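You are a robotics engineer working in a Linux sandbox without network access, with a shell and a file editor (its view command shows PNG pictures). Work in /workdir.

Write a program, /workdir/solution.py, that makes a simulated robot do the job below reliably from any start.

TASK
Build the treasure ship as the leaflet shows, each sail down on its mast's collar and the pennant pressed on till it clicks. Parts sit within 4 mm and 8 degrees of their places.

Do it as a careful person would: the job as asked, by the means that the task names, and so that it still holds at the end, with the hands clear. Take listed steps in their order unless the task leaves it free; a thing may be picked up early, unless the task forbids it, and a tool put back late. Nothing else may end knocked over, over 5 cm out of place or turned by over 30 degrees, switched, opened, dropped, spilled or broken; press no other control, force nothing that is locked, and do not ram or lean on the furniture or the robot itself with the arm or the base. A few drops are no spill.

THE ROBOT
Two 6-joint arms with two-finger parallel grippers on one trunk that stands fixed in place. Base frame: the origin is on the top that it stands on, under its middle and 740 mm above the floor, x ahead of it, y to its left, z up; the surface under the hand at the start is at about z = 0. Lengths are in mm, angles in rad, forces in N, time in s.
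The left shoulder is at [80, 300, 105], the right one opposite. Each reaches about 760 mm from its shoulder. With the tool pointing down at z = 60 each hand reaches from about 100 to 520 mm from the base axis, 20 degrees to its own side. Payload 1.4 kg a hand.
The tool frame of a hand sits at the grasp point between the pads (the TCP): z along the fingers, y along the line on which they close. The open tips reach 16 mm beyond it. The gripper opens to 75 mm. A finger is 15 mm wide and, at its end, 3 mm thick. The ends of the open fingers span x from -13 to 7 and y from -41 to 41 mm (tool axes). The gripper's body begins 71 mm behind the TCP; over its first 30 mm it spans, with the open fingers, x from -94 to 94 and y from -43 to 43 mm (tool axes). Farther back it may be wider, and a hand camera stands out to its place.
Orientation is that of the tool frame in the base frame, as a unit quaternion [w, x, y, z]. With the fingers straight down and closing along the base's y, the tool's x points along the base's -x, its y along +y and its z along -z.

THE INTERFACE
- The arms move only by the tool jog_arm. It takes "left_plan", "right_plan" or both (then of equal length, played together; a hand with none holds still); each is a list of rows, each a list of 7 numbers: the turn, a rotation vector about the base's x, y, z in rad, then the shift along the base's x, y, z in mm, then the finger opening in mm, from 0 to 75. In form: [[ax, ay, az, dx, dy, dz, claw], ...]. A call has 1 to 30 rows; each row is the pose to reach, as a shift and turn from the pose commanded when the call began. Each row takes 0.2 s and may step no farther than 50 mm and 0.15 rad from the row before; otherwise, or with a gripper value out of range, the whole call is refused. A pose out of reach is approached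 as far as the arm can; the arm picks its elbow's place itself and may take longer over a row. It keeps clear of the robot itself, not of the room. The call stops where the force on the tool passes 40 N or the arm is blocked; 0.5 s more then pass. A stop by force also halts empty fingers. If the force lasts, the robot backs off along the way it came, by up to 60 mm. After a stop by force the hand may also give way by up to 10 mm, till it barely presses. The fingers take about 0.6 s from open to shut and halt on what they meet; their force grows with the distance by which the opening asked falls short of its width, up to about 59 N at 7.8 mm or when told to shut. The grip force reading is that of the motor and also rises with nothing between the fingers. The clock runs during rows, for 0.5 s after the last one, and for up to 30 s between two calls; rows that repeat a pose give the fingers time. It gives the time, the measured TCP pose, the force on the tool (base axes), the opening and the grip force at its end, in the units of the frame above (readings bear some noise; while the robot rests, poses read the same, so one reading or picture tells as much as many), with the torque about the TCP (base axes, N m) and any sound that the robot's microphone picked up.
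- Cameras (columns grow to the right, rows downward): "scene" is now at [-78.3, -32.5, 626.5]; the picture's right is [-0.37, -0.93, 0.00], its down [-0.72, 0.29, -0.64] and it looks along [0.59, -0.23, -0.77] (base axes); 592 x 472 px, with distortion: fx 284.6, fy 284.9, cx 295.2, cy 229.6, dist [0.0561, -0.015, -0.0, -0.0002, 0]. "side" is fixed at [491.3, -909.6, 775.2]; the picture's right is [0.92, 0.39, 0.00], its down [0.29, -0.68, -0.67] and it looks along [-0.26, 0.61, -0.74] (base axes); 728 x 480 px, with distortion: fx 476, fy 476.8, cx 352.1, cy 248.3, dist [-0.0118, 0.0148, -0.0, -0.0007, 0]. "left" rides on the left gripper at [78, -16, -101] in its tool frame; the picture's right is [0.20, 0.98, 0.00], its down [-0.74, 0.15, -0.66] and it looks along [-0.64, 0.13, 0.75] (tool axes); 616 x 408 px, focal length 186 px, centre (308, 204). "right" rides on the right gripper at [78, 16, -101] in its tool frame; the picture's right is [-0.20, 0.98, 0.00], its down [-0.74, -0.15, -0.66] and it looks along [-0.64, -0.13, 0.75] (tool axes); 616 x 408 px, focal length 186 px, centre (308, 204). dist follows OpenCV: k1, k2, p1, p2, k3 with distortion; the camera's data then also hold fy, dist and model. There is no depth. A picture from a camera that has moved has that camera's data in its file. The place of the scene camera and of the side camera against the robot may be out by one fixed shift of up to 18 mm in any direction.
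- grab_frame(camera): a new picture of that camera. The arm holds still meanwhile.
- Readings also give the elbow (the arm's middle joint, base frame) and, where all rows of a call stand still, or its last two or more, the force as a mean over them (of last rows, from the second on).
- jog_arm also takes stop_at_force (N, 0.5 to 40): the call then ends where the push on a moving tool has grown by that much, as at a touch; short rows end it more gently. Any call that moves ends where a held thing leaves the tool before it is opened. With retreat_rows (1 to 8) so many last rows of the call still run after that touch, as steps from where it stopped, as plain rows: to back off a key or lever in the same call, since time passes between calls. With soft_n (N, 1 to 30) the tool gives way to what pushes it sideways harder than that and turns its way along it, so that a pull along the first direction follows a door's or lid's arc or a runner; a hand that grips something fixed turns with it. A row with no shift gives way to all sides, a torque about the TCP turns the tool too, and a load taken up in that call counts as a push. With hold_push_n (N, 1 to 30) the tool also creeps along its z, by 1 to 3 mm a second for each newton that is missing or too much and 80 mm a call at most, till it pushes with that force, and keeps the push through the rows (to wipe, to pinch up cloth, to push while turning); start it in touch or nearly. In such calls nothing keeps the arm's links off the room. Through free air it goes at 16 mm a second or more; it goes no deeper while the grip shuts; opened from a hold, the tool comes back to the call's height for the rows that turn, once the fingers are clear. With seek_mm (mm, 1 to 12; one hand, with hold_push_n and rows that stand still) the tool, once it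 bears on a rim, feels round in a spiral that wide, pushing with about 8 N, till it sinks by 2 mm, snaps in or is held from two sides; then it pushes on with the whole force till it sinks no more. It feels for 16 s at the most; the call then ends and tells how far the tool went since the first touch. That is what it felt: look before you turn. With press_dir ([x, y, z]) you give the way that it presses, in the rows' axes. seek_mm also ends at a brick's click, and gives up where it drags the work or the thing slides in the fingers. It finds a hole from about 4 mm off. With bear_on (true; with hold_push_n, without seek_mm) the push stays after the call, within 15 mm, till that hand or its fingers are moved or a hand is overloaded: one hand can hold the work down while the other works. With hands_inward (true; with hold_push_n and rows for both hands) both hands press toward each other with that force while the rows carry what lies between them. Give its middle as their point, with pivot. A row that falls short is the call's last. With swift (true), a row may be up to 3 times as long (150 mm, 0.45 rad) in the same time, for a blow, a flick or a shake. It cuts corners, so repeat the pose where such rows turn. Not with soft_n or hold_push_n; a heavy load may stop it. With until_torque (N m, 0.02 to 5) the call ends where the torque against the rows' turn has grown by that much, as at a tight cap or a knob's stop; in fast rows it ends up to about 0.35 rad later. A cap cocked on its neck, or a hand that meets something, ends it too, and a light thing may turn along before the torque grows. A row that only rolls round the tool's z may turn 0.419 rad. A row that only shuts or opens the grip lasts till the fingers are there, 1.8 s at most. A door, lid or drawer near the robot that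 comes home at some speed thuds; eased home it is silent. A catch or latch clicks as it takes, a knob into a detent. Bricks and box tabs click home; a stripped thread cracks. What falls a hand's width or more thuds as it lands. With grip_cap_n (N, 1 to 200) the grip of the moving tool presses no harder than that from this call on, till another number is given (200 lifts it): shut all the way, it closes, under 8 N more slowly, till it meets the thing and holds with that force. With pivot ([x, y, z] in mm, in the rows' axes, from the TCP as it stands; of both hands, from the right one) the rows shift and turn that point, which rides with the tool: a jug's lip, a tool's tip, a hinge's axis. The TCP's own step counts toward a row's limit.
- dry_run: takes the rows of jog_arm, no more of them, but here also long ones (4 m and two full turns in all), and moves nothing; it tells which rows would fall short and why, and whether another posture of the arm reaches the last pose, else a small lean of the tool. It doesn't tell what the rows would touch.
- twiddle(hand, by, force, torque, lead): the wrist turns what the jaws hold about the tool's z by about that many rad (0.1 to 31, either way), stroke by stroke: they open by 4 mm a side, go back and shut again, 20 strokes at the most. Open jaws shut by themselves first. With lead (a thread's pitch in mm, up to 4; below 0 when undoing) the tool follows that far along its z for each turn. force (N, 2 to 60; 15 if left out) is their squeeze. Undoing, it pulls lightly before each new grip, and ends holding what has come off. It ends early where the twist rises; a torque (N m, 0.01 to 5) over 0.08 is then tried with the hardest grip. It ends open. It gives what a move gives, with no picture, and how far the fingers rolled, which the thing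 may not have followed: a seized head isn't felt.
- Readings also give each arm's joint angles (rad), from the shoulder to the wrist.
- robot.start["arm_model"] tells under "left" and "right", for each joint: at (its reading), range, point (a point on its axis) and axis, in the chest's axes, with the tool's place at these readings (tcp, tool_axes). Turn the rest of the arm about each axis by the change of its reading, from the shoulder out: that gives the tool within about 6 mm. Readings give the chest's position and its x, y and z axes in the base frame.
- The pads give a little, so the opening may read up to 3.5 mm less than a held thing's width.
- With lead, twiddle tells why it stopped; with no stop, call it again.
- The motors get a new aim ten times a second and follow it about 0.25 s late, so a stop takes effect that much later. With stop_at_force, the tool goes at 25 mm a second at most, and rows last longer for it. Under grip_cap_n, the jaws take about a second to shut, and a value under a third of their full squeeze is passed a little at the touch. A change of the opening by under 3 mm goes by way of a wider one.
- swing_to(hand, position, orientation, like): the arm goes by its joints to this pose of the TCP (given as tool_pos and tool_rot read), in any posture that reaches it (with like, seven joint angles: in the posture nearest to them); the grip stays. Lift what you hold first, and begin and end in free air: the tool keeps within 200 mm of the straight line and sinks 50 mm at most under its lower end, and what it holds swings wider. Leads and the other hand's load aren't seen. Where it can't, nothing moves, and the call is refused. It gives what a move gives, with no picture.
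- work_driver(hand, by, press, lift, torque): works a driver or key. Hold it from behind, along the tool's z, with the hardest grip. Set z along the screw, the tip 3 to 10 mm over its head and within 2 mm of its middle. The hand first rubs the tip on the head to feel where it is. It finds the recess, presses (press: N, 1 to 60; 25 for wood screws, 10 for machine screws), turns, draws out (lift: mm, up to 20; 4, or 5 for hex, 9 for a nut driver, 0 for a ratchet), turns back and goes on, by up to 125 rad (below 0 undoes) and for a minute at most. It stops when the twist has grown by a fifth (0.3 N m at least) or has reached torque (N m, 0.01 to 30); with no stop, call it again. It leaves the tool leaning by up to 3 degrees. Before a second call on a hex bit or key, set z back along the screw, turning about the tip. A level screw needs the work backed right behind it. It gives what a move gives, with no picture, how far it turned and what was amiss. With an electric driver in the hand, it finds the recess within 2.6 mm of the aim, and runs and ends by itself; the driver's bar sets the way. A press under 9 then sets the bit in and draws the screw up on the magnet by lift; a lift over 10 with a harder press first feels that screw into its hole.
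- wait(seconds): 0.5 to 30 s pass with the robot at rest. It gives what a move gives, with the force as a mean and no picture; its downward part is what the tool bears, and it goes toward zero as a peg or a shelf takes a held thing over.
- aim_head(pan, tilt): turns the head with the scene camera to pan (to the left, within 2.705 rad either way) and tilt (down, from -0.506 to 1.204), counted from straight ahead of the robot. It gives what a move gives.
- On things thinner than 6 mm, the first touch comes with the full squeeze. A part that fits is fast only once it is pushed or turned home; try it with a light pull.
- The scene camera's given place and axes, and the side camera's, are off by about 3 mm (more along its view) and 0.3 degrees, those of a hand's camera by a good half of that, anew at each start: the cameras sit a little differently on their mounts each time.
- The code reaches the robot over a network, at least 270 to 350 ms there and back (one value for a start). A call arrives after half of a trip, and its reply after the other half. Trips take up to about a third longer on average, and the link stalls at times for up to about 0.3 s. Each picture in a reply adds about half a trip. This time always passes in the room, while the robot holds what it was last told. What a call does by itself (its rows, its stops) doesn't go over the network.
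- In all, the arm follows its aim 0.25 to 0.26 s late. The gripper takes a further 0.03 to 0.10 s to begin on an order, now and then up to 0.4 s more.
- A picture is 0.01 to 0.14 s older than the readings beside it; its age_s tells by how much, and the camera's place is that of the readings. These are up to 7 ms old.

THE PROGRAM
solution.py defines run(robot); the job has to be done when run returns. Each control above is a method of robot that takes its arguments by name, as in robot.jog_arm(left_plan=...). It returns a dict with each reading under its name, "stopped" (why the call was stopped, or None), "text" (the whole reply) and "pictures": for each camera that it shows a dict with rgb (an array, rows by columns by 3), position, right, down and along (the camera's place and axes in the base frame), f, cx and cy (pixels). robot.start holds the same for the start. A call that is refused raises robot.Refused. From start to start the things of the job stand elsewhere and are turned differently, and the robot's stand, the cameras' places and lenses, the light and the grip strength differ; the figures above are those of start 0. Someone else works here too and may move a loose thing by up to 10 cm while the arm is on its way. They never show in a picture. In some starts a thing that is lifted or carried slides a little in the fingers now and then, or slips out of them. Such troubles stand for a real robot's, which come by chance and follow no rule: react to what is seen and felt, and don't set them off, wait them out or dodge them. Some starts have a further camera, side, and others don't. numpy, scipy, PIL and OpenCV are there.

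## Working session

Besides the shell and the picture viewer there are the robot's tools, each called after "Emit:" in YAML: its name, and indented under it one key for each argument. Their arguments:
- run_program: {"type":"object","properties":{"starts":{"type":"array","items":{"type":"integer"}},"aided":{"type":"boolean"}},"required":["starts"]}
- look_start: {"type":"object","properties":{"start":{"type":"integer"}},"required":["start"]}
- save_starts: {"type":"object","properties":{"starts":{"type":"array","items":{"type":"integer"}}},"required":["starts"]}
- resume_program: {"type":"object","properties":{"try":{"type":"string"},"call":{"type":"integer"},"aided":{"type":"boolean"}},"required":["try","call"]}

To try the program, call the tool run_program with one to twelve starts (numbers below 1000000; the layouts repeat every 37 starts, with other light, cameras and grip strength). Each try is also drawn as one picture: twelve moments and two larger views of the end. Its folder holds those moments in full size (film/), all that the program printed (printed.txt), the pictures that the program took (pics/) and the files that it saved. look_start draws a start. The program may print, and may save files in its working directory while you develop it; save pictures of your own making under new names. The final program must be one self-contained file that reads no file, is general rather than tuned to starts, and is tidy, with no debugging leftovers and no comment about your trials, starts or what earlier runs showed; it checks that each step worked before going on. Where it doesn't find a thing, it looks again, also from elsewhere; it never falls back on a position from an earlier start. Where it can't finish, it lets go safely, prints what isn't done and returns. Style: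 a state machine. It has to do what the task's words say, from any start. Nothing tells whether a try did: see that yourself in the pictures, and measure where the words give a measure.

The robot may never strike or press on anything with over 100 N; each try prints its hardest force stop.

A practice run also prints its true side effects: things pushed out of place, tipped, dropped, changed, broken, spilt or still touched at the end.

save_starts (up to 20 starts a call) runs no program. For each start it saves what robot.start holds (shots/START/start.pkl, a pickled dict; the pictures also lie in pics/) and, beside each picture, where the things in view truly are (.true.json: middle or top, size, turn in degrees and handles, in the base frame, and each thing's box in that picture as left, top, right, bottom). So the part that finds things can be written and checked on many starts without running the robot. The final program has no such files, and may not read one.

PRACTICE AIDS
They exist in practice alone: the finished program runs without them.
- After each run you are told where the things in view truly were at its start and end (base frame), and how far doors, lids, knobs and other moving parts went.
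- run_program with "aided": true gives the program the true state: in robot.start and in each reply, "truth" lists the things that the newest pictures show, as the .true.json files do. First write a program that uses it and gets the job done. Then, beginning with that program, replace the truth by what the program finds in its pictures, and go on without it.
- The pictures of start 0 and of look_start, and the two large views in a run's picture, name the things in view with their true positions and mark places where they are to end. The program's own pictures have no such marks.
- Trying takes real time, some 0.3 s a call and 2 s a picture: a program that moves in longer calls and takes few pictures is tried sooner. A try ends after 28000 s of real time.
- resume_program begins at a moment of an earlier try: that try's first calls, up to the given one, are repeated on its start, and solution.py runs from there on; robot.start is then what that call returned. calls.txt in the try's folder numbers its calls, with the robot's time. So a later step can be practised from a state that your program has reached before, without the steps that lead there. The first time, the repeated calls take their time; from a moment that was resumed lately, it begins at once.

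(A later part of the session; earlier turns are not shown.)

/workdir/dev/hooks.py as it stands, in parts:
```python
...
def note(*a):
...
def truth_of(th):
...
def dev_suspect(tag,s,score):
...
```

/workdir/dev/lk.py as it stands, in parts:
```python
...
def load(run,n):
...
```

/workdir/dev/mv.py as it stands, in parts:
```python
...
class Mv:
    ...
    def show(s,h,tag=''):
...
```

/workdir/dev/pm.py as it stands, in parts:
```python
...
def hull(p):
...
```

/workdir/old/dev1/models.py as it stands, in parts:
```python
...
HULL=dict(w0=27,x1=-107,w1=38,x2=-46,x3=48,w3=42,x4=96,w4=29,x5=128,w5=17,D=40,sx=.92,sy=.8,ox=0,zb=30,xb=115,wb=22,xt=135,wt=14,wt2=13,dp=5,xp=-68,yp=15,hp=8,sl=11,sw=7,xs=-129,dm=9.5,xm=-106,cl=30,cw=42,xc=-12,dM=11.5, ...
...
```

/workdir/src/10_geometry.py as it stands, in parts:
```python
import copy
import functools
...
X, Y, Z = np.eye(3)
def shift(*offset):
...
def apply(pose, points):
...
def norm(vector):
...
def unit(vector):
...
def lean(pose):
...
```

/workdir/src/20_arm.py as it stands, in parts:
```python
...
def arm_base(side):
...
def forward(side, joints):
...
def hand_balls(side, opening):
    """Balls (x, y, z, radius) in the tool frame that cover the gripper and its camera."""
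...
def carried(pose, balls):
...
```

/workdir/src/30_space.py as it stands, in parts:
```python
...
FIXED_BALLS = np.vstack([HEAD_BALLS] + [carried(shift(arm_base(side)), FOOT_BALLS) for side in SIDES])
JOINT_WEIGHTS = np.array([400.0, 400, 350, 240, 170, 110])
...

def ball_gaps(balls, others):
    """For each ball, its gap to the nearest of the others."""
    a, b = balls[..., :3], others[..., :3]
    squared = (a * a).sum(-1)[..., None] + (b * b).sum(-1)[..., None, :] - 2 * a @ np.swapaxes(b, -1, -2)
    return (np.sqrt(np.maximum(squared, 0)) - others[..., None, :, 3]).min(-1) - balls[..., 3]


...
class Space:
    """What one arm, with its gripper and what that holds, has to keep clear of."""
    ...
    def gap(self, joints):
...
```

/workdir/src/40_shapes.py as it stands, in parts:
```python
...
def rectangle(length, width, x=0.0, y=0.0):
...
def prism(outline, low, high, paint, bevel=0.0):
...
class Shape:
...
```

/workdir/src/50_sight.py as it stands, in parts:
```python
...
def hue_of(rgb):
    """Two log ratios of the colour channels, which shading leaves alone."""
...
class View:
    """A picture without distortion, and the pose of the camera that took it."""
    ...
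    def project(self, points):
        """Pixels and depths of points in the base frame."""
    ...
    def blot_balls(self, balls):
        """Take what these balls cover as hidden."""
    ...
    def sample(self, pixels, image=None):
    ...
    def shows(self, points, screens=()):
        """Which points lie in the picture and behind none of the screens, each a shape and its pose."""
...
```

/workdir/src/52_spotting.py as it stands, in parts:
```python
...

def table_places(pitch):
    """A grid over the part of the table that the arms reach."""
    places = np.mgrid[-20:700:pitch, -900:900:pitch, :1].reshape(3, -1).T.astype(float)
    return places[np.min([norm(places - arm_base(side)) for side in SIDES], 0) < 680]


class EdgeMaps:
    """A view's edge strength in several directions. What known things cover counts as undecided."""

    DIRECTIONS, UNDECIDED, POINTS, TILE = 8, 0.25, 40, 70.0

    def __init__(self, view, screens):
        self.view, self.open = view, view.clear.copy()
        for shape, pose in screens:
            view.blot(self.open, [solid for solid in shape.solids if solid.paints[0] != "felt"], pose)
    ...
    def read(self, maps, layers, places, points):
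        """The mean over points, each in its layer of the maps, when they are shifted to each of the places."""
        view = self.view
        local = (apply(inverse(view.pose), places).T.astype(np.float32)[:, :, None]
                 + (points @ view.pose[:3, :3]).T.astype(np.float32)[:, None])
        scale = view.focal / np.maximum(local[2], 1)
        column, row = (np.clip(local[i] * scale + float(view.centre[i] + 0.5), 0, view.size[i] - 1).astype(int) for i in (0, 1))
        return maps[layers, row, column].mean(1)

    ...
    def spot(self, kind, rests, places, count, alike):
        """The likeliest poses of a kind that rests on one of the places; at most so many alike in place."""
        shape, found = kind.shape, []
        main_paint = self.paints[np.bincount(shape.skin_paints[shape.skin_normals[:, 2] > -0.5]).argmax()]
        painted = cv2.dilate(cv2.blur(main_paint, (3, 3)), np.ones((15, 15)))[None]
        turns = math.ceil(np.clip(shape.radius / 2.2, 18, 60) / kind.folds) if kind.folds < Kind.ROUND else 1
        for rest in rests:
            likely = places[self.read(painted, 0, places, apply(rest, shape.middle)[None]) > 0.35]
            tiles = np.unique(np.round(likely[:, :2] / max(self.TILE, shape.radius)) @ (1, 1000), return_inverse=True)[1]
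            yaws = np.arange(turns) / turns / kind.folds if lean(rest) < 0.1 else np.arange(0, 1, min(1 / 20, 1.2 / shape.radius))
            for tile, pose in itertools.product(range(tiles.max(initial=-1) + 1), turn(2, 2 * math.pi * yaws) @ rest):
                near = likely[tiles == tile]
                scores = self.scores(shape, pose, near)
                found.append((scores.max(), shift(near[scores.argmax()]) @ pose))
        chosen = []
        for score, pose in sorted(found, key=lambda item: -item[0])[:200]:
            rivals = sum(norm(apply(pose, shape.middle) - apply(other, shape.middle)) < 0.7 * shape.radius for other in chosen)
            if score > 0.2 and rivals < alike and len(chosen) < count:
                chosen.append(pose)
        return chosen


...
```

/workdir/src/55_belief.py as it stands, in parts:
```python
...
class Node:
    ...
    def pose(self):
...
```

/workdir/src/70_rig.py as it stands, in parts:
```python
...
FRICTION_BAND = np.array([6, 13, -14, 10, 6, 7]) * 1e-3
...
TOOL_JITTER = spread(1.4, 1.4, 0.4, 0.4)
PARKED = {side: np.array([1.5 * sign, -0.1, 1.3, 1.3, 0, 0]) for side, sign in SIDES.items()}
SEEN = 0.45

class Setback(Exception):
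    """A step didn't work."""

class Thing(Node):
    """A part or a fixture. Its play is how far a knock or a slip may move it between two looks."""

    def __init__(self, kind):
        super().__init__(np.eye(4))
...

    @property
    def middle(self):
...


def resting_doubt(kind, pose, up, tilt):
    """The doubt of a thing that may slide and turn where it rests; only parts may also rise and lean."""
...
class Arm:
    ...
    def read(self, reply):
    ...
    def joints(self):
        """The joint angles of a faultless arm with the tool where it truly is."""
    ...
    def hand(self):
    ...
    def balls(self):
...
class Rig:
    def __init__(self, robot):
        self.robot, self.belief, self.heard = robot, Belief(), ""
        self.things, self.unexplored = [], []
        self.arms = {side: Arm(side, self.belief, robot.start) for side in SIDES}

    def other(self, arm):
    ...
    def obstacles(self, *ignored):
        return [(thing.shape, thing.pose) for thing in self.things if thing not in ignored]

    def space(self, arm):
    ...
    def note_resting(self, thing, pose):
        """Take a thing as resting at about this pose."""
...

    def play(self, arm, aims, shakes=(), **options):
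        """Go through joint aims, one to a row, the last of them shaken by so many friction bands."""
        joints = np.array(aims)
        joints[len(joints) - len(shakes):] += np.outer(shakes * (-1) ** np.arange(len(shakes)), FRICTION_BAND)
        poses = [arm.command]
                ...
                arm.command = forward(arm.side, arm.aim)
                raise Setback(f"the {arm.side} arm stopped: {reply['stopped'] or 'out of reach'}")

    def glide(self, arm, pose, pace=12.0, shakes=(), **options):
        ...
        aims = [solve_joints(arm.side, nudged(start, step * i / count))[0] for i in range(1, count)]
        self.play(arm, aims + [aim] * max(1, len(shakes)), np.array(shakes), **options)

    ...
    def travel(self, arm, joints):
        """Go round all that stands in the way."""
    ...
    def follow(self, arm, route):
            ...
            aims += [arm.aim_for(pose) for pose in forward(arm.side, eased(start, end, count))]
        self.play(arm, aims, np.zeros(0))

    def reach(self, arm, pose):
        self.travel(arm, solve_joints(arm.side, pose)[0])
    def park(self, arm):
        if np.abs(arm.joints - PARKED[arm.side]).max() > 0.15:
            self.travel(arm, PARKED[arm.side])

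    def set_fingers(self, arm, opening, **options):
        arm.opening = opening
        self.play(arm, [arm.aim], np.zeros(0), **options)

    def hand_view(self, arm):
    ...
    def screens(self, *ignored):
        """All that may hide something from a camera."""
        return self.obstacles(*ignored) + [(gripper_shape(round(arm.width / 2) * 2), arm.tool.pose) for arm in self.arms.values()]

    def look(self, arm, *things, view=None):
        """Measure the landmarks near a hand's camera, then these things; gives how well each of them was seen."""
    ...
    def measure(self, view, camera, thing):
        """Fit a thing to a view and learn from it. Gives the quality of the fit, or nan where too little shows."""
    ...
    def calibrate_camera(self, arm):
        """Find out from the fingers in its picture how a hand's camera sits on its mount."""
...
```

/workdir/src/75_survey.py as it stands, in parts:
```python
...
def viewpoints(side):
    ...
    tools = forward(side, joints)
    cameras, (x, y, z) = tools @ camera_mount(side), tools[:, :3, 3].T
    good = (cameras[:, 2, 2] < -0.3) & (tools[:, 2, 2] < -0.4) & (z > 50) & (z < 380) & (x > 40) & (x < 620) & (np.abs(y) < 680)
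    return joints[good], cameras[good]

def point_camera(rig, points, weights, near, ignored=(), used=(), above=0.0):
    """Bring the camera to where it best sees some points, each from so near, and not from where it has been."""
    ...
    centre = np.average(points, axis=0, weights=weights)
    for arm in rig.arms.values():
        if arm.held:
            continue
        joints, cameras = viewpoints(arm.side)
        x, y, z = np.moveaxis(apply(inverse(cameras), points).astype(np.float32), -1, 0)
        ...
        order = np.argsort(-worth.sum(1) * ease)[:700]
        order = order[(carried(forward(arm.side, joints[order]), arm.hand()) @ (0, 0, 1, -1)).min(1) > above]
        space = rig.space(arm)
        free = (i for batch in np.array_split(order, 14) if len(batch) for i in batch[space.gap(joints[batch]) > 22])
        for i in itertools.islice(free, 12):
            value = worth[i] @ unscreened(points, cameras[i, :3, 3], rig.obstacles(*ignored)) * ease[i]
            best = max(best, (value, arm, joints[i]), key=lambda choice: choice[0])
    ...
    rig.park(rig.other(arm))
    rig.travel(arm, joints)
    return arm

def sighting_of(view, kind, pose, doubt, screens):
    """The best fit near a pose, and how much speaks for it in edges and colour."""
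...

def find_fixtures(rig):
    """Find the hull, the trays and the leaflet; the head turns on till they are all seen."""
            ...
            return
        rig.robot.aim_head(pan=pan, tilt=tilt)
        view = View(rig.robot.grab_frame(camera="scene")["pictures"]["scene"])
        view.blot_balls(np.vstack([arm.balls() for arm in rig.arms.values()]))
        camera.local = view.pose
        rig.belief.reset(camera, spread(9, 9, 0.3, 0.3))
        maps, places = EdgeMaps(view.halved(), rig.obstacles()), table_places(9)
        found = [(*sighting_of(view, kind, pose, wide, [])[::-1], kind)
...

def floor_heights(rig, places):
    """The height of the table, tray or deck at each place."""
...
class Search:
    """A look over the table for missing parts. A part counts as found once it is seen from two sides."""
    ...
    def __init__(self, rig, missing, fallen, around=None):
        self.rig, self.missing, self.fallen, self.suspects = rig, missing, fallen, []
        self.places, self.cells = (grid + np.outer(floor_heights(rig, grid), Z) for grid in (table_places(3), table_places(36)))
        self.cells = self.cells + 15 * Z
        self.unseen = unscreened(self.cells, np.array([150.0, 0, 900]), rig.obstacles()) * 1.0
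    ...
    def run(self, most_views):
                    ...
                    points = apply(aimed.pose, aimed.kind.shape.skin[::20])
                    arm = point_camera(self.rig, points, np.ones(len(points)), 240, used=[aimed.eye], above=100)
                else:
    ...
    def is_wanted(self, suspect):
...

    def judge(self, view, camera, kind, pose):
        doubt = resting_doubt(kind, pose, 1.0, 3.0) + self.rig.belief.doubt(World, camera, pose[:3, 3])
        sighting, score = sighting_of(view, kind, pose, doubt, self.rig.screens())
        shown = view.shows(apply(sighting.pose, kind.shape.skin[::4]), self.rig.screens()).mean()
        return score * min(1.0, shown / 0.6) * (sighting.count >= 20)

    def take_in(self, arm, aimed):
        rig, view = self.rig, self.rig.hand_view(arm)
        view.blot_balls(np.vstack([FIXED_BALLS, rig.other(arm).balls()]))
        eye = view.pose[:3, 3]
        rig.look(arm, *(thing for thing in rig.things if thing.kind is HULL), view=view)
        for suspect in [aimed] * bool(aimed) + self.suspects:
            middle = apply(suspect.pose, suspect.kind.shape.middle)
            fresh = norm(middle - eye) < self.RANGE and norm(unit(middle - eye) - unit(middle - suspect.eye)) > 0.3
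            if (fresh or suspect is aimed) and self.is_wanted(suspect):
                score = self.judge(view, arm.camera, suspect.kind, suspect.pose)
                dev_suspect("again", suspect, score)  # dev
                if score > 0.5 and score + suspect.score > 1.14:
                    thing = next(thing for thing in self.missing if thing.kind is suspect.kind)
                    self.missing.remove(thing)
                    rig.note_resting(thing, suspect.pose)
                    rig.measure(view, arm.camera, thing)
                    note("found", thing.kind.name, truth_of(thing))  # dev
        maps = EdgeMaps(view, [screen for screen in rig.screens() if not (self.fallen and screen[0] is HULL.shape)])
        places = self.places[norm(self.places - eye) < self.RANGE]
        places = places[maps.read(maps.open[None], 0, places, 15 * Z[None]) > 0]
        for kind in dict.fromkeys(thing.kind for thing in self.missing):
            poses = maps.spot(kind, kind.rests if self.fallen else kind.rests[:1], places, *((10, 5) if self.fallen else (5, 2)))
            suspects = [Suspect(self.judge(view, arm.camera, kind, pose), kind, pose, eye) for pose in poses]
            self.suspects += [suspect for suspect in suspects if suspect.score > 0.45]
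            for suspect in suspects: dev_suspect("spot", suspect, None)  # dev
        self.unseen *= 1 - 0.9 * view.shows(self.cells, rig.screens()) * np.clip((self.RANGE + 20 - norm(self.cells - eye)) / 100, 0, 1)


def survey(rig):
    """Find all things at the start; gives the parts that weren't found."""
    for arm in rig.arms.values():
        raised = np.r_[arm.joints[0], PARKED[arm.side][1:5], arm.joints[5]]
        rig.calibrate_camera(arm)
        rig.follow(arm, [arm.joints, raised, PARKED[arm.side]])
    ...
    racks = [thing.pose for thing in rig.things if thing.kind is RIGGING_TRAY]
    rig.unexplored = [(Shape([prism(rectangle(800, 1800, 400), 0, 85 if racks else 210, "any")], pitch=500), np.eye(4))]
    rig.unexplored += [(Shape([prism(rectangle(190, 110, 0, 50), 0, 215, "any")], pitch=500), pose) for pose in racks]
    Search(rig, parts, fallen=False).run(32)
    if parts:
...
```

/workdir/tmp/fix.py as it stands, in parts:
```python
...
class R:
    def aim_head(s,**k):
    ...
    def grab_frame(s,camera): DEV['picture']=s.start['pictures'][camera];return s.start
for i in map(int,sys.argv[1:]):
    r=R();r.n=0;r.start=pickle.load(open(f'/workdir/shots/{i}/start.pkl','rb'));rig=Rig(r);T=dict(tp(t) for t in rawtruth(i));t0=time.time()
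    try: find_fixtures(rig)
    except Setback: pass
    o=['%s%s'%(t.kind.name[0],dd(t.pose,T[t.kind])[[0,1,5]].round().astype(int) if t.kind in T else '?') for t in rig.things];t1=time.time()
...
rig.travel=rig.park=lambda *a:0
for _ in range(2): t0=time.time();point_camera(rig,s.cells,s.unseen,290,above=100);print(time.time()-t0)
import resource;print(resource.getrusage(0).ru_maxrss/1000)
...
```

```bash
cd /workdir; python - <<'E'
p='src/52_spotting.py';s=open(p).read()
a=s.index('def table_places');b=s.index('class EdgeMaps')
s=s[:a]+'''def table_bounds(view):
    """The corners of the table's top: as far as the colour before the robot goes on."""
    places = np.moveaxis(np.mgrid[100:1000:8, -1100:1100:8, :1][..., 0], 0, -1).astype(float)
    shown = view.shows(places.reshape(-1, 3)).reshape(places.shape[:2])
    rgb = view.sample(view.project(places)[0])
    near, inner = places[:, 0, 0] < 600, np.abs(places[0, :, 1]) < 300
    usual = np.median(rgb[shown & inner & (places[..., 0] < 200)], 0)
    alike = (norm(hue_of(rgb) - hue_of(usual)) < 0.13) & (np.abs(np.log((rgb.sum(-1) + 1) / usual.sum())) < 0.6) & shown
    wide = places[0, alike[near].sum(0) > 0.3 * shown[near].sum(0) + 2, 1]
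    across = (places[0, :, 1] > wide.min(initial=-400)) & (places[0, :, 1] < wide.max(initial=400))
    deep = places[alike[:, across].sum(1) > 0.3 * shown[:, across].sum(1) + 2, 0, 0]
    return np.array([(-20, wide.min(initial=-400)), (deep.max(initial=600), wide.max(initial=400))])


def table_places(bounds, pitch):
    """A grid over the part of the table that the arms reach."""
    (near, right), (far, left) = bounds
    places = np.mgrid[near:far - 25:pitch, right + 25:left - 25:pitch, :1].reshape(3, -1).T.astype(float)
    return places[np.min([norm(places - arm_base(side)) for side in SIDES], 0) < 680]


'''+s[b:]
s=s.replace('''        turns = math''','''        painted[:, [0, -1]] = painted[:, :, [0, -1]] = 0
        turns = math''').replace("np.ones((15, 15))","np.ones((11, 11))")
s=s.replace("return maps[layers, row, column].mean(1)","return maps.ravel()[(layers * view.size[1] + row) * view.size[0] + column].mean(1)")
open(p,'w').write(s)

p='src/30_space.py';s=open(p).read()
s=s.replace('''def ball_gaps''','''def block(length, width, height, pose):
    """A plain obstacle."""
    return Shape([prism(rectangle(length, width), 0, height, "any")], pitch=1000), pose


def ball_gaps''')
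open(p,'w').write(s)

p='src/70_rig.py';s=open(p).read()
s=s.replace('''PARKED = {side: np.array([1.5 * sign, -0.1, 1.3, 1.3, 0, 0]) for side, sign in SIDES.items()}
''','''RAISED = np.array([0, -0.25, 1.5, 1.3, 0, 0])
''')
s=s.replace('''        self.things, self.unexplored = [], []''','''        self.things, self.unexplored, self.table = [], [], None
        self.barriers = [block(72, 200, 16, shift(arm_base(side))) for side in SIDES]''')
s=s.replace('''        return [(thing.shape, thing.pose) for thing in self.things if thing not in ignored]
''','''        return self.bodies(*ignored) + self.barriers

    def bodies(self, *ignored):
        return [(thing.shape, thing.pose) for thing in self.things if thing not in ignored]
''').replace("return self.obstacles(*ignored) + [(gripper","return self.bodies(*ignored) + [(gripper")
s=s.replace('''        self.play(arm, aims, np.zeros(0))

    def reach''','''        try:
            self.play(arm, aims)
        except Blocked:
            reached = norm((aims - arm.aim) * JOINT_WEIGHTS).argmin()
            ahead = forward(arm.side, aims[min(reached + 2, len(aims) - 1)])
            self.play(arm, aims[reached::-1])
            self.unexplored.append(block(20, 20, 20, ahead))
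            raise

    def reach''')
s=s.replace('''        if np.abs(arm.joints - PARKED[arm.side]).max() > 0.15:
            self.travel(arm, PARKED[arm.side])
''','''        """Raise an arm and swing it as far aside as the table goes."""
        postures = RAISED + np.outer(np.linspace(1.3, 0.1, 9), np.eye(6)[0] * SIDES[arm.side])
        gaps = Space(arm.side, hand_balls(arm.side, WIDE_OPEN), self.barriers).gap(postures)
        parked = postures[np.minimum(gaps, 28).argmax()]
        if np.abs(arm.joints - parked).max() > 0.2:
            self.travel(arm, parked)
''')
s=s.replace('''class Thing(Node)''','''class Blocked(Setback):
    """An arm met something that wasn't foreseen."""


class Thing(Node)''')
s=s.replace("np.outer(shakes * (-1) ** np.arange(len(shakes)), FRICTION_BAND)","np.outer(np.multiply(shakes, (-1) ** np.arange(len(shakes))), FRICTION_BAND)")
s=s.replace(", np.zeros(0), **options",", **options").replace("np.array(shakes), **options","shakes, **options")
s=s.replace('''                raise Setback(f"the {arm.side} arm stopped''','''                if arm.held and arm.width < 1:
                    raise Setback(f"the {arm.held.kind.name} slipped out")
                raise Blocked(f"the {arm.side} arm stopped''')
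open(p,'w').write(s)

p='src/75_survey.py';s=open(p).read()
s=s.replace("rig.obstacles(","rig.bodies(").replace(" & (np.abs(y) < 680)","").replace("(x, y, z) = tools @","(x, _, z) = tools @")
s=s.replace('''        rig.robot.aim_head(pan=pan, tilt=tilt)
        view = View(rig.robot.grab_frame(camera="scene")["pictures"]["scene"])
        view.blot_balls(np.vstack([arm.balls() for arm in rig.arms.values()]))
''','''        view = scene_view(rig, pan, tilt)
''').replace('''def find_fixtures''','''def scene_view(rig, pan, tilt):
    rig.robot.aim_head(pan=pan, tilt=tilt)
    view = View(rig.robot.grab_frame(camera="scene")["pictures"]["scene"])
    view.blot_balls(np.vstack([arm.balls() for arm in rig.arms.values()]))
    return view


def find_table(rig):
    """Raise the arms where they are, and fence the table off from the room around it."""
    for arm in rig.arms.values():
        rig.calibrate_camera(arm)
        rig.follow(arm, [arm.joints, RAISED + arm.joints * (1, 0, 0, 0, 0, 1)])
        rig.calibrate_camera(arm)
    rig.table = (_, right), (far, left) = table_bounds(scene_view(rig, 0, 0.9))
    note("table", rig.table.ravel())  # dev
    rig.barriers += [block(2000, 2000, 2000, shift(x, y, 0)) for x, y in ((far + 1000, 0), (0, left + 1020), (0, right - 1020))]
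    for arm in rig.arms.values():
        rig.park(arm)


def find_fixtures''')
s=s.replace("table_places(9)","table_places(rig.table, 9)")
s=s.replace('''        self.places, self.cells = (grid + np.outer(floor_heights(rig, grid), Z) for grid in (table_places(3), table_places(36)))
''','''        grids = table_places(rig.table, 3), table_places(rig.table, 36)
        self.places, self.cells = (grid + np.outer(floor_heights(rig, grid), Z) for grid in grids)
''')
a=s.index('    def judge');b=s.index('        maps = EdgeMaps(view, [screen')
s=s[:a]+'''    def judge(self, view, camera, kind, pose):
        """How much speaks for a part at about this pose, or nan where too little of it would show."""
        screens = self.rig.screens()
        if view.shows(apply(pose, kind.shape.skin[::4]), screens).mean() < 0.5:
            return math.nan
        doubt = resting_doubt(kind, pose, 1.0, 3.0) + self.rig.belief.doubt(World, camera, pose[:3, 3])
        sighting, score = sighting_of(view, kind, pose, doubt, screens)
        return score - 0.03 * (lean(pose) > 0.3) if sighting.count >= 20 else math.nan

    def take_in(self, arm, aimed):
        rig, view = self.rig, self.rig.hand_view(arm)
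        view.blot_balls(np.vstack([FIXED_BALLS - (0, 0, 0, 6), rig.other(arm).balls()]))
        rig.look(arm, *(thing for thing in rig.things if thing.kind is HULL), view=view)
        self.confirm(view, arm, [aimed] if aimed else [])
        self.scan(view, arm)

    def confirm(self, view, arm, aimed):
        eye, waiting, confirmed = view.pose[:3, 3], [], []
        for i, suspect in enumerate(aimed + self.suspects):
            middle = apply(suspect.pose, suspect.kind.shape.middle)
            fresh = norm(middle - eye) < self.RANGE and norm(unit(middle - eye) - unit(middle - suspect.eye)) > 0.3
            score = self.judge(view, arm.camera, suspect.kind, suspect.pose) if fresh or i < len(aimed) else math.nan
            dev_suspect("again", suspect, score)  # dev
            if score > 0.5 and score + suspect.score > 1.16:
                confirmed.append(suspect._replace(score=score + suspect.score))
            elif i >= len(aimed) and not score < 0.35:
                waiting.append(suspect)
        self.suspects = waiting
        for suspect in sorted(confirmed, key=lambda s: -s.score):
            if self.is_wanted(suspect):
                thing = next(thing for thing in self.missing if thing.kind is suspect.kind)
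                self.missing.remove(thing)
                self.rig.note_resting(thing, suspect.pose)
                self.rig.measure(view, arm.camera, thing)
                note("found", thing.kind.name, suspect.score, truth_of(thing))  # dev

    def scan(self, view, arm):
        rig, eye = self.rig, view.pose[:3, 3]
'''+s[b:]
s=s.replace('''        places = places[maps.read(maps.open[None], 0, places, 15 * Z[None]) > 0]
''','')
s=s.replace("if suspect.score > 0.45]","if suspect.score > 0.5]")
a=s.index('    for arm in rig.arms.values():\n        raised');b=s.index('    find_fixtures(rig)\n')
s=s[:a]+'    find_table(rig)\n'+s[b:]
a=s.index('    rig.unexplored = [(Shape');b=s.index('    Search(rig, parts, fallen=False)')
s=s[:a]+'''    rig.unexplored = [block(800, 1800, 85 if racks else 210, shift(400, 0, 0))]
    rig.unexplored += [block(190, 110, 215, pose @ shift(0, 50, 0)) for pose in racks]
    for arm in rig.arms.values():
        calibrate_arm(rig, arm, hull)
'''+s[b:]
s=s.replace('''def floor_heights''','''def calibrate_arm(rig, arm, hull):
    """Look at the hull till it is clear how far the arm is off its readings."""
    points, used = apply(hull.pose, hull.shape.skin[::8]), []
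    for _ in range(4):
        with contextlib.suppress(Setback):
            point_camera(rig, points, np.ones(len(points)), 290, [arm], [hull], used)
            if rig.look(arm, hull)[0] > 0.6:
                return
        used.append(arm.camera.pose[:3, 3])


def floor_heights''')
s=s.replace("def point_camera(rig, points, weights, near, ignored=(), used=(), above=0.0):","def point_camera(rig, points, weights, near, arms=(), ignored=(), used=()):")
s=s.replace('''    for arm in rig.arms.values():
        if arm.held:
            continue
        joints, cameras''','''    for arm in arms or rig.arms.values():
        joints, cameras''').replace(", above=100","")
s=s.replace('''        order = order[(carried(forward(arm.side, joints[order]), arm.hand()) @ (0, 0, 1, -1)).min(1) > above]
''','').replace("(z > 50)","(z > 120) & (cameras[:, 2, 3] > 130)").replace(" if len(batch) for"," for")
s=s.replace('''    rig.travel(arm, joints)
    return arm''','''    rig.travel(arm, joints)
    return arm''')
open(p,'w').write(s)
p='src/10_geometry.py';s=open(p).read();s=s.replace('import copy','import contextlib\nimport copy');open(p,'w').write(s)
E
mv src/30_space.py src/42_space.py
cd dev; python - <<'E'
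from lk import *
for i in (4,8,9,10,18,29,34,36):
    d,v=load(f'014_start{i}',8);L=dict(d['all'])['leaflet'][:2,3];print(i,(table_bounds(v)-L).ravel()[1:],round(v.focal),end='; ')
E
python lk.py 014_4 13; cd ..; sed -i 's/rig=Rig(r);/rig=Rig(r);rig.table=np.array([(-20,-700),(740,700)]);/; s/,above=100//' tmp/fix.py; python tmp/fix.py 32 | head -4
```

```text
4 [-608.1  121.7  647.9] 302; 8 [-616.6  135.4  639.4] 268; 9 [-635.8  116.   620.2] 247; 10 [-599.9  142.8  656.1] 222; 18 [-650.8  132.9  597.2] 251; 29 [-645.8  123.9  602.2] 268; 34 [-632.   142.1  624. ] 259; 36 [-604.   143.4  644. ] 273; 32 l[ 6 13  0] h[ 3 12  0] c[ 2 14  0] r[ 3 12  0] nan 0.84 nan 0.66 nan 0.71 8.6s 0.2s
3.776132583618164 [('cabin', np.float64(0.78)), ('cabin', np.float64(0.78))]
0.11431741714477539
0.09367489814758301
```

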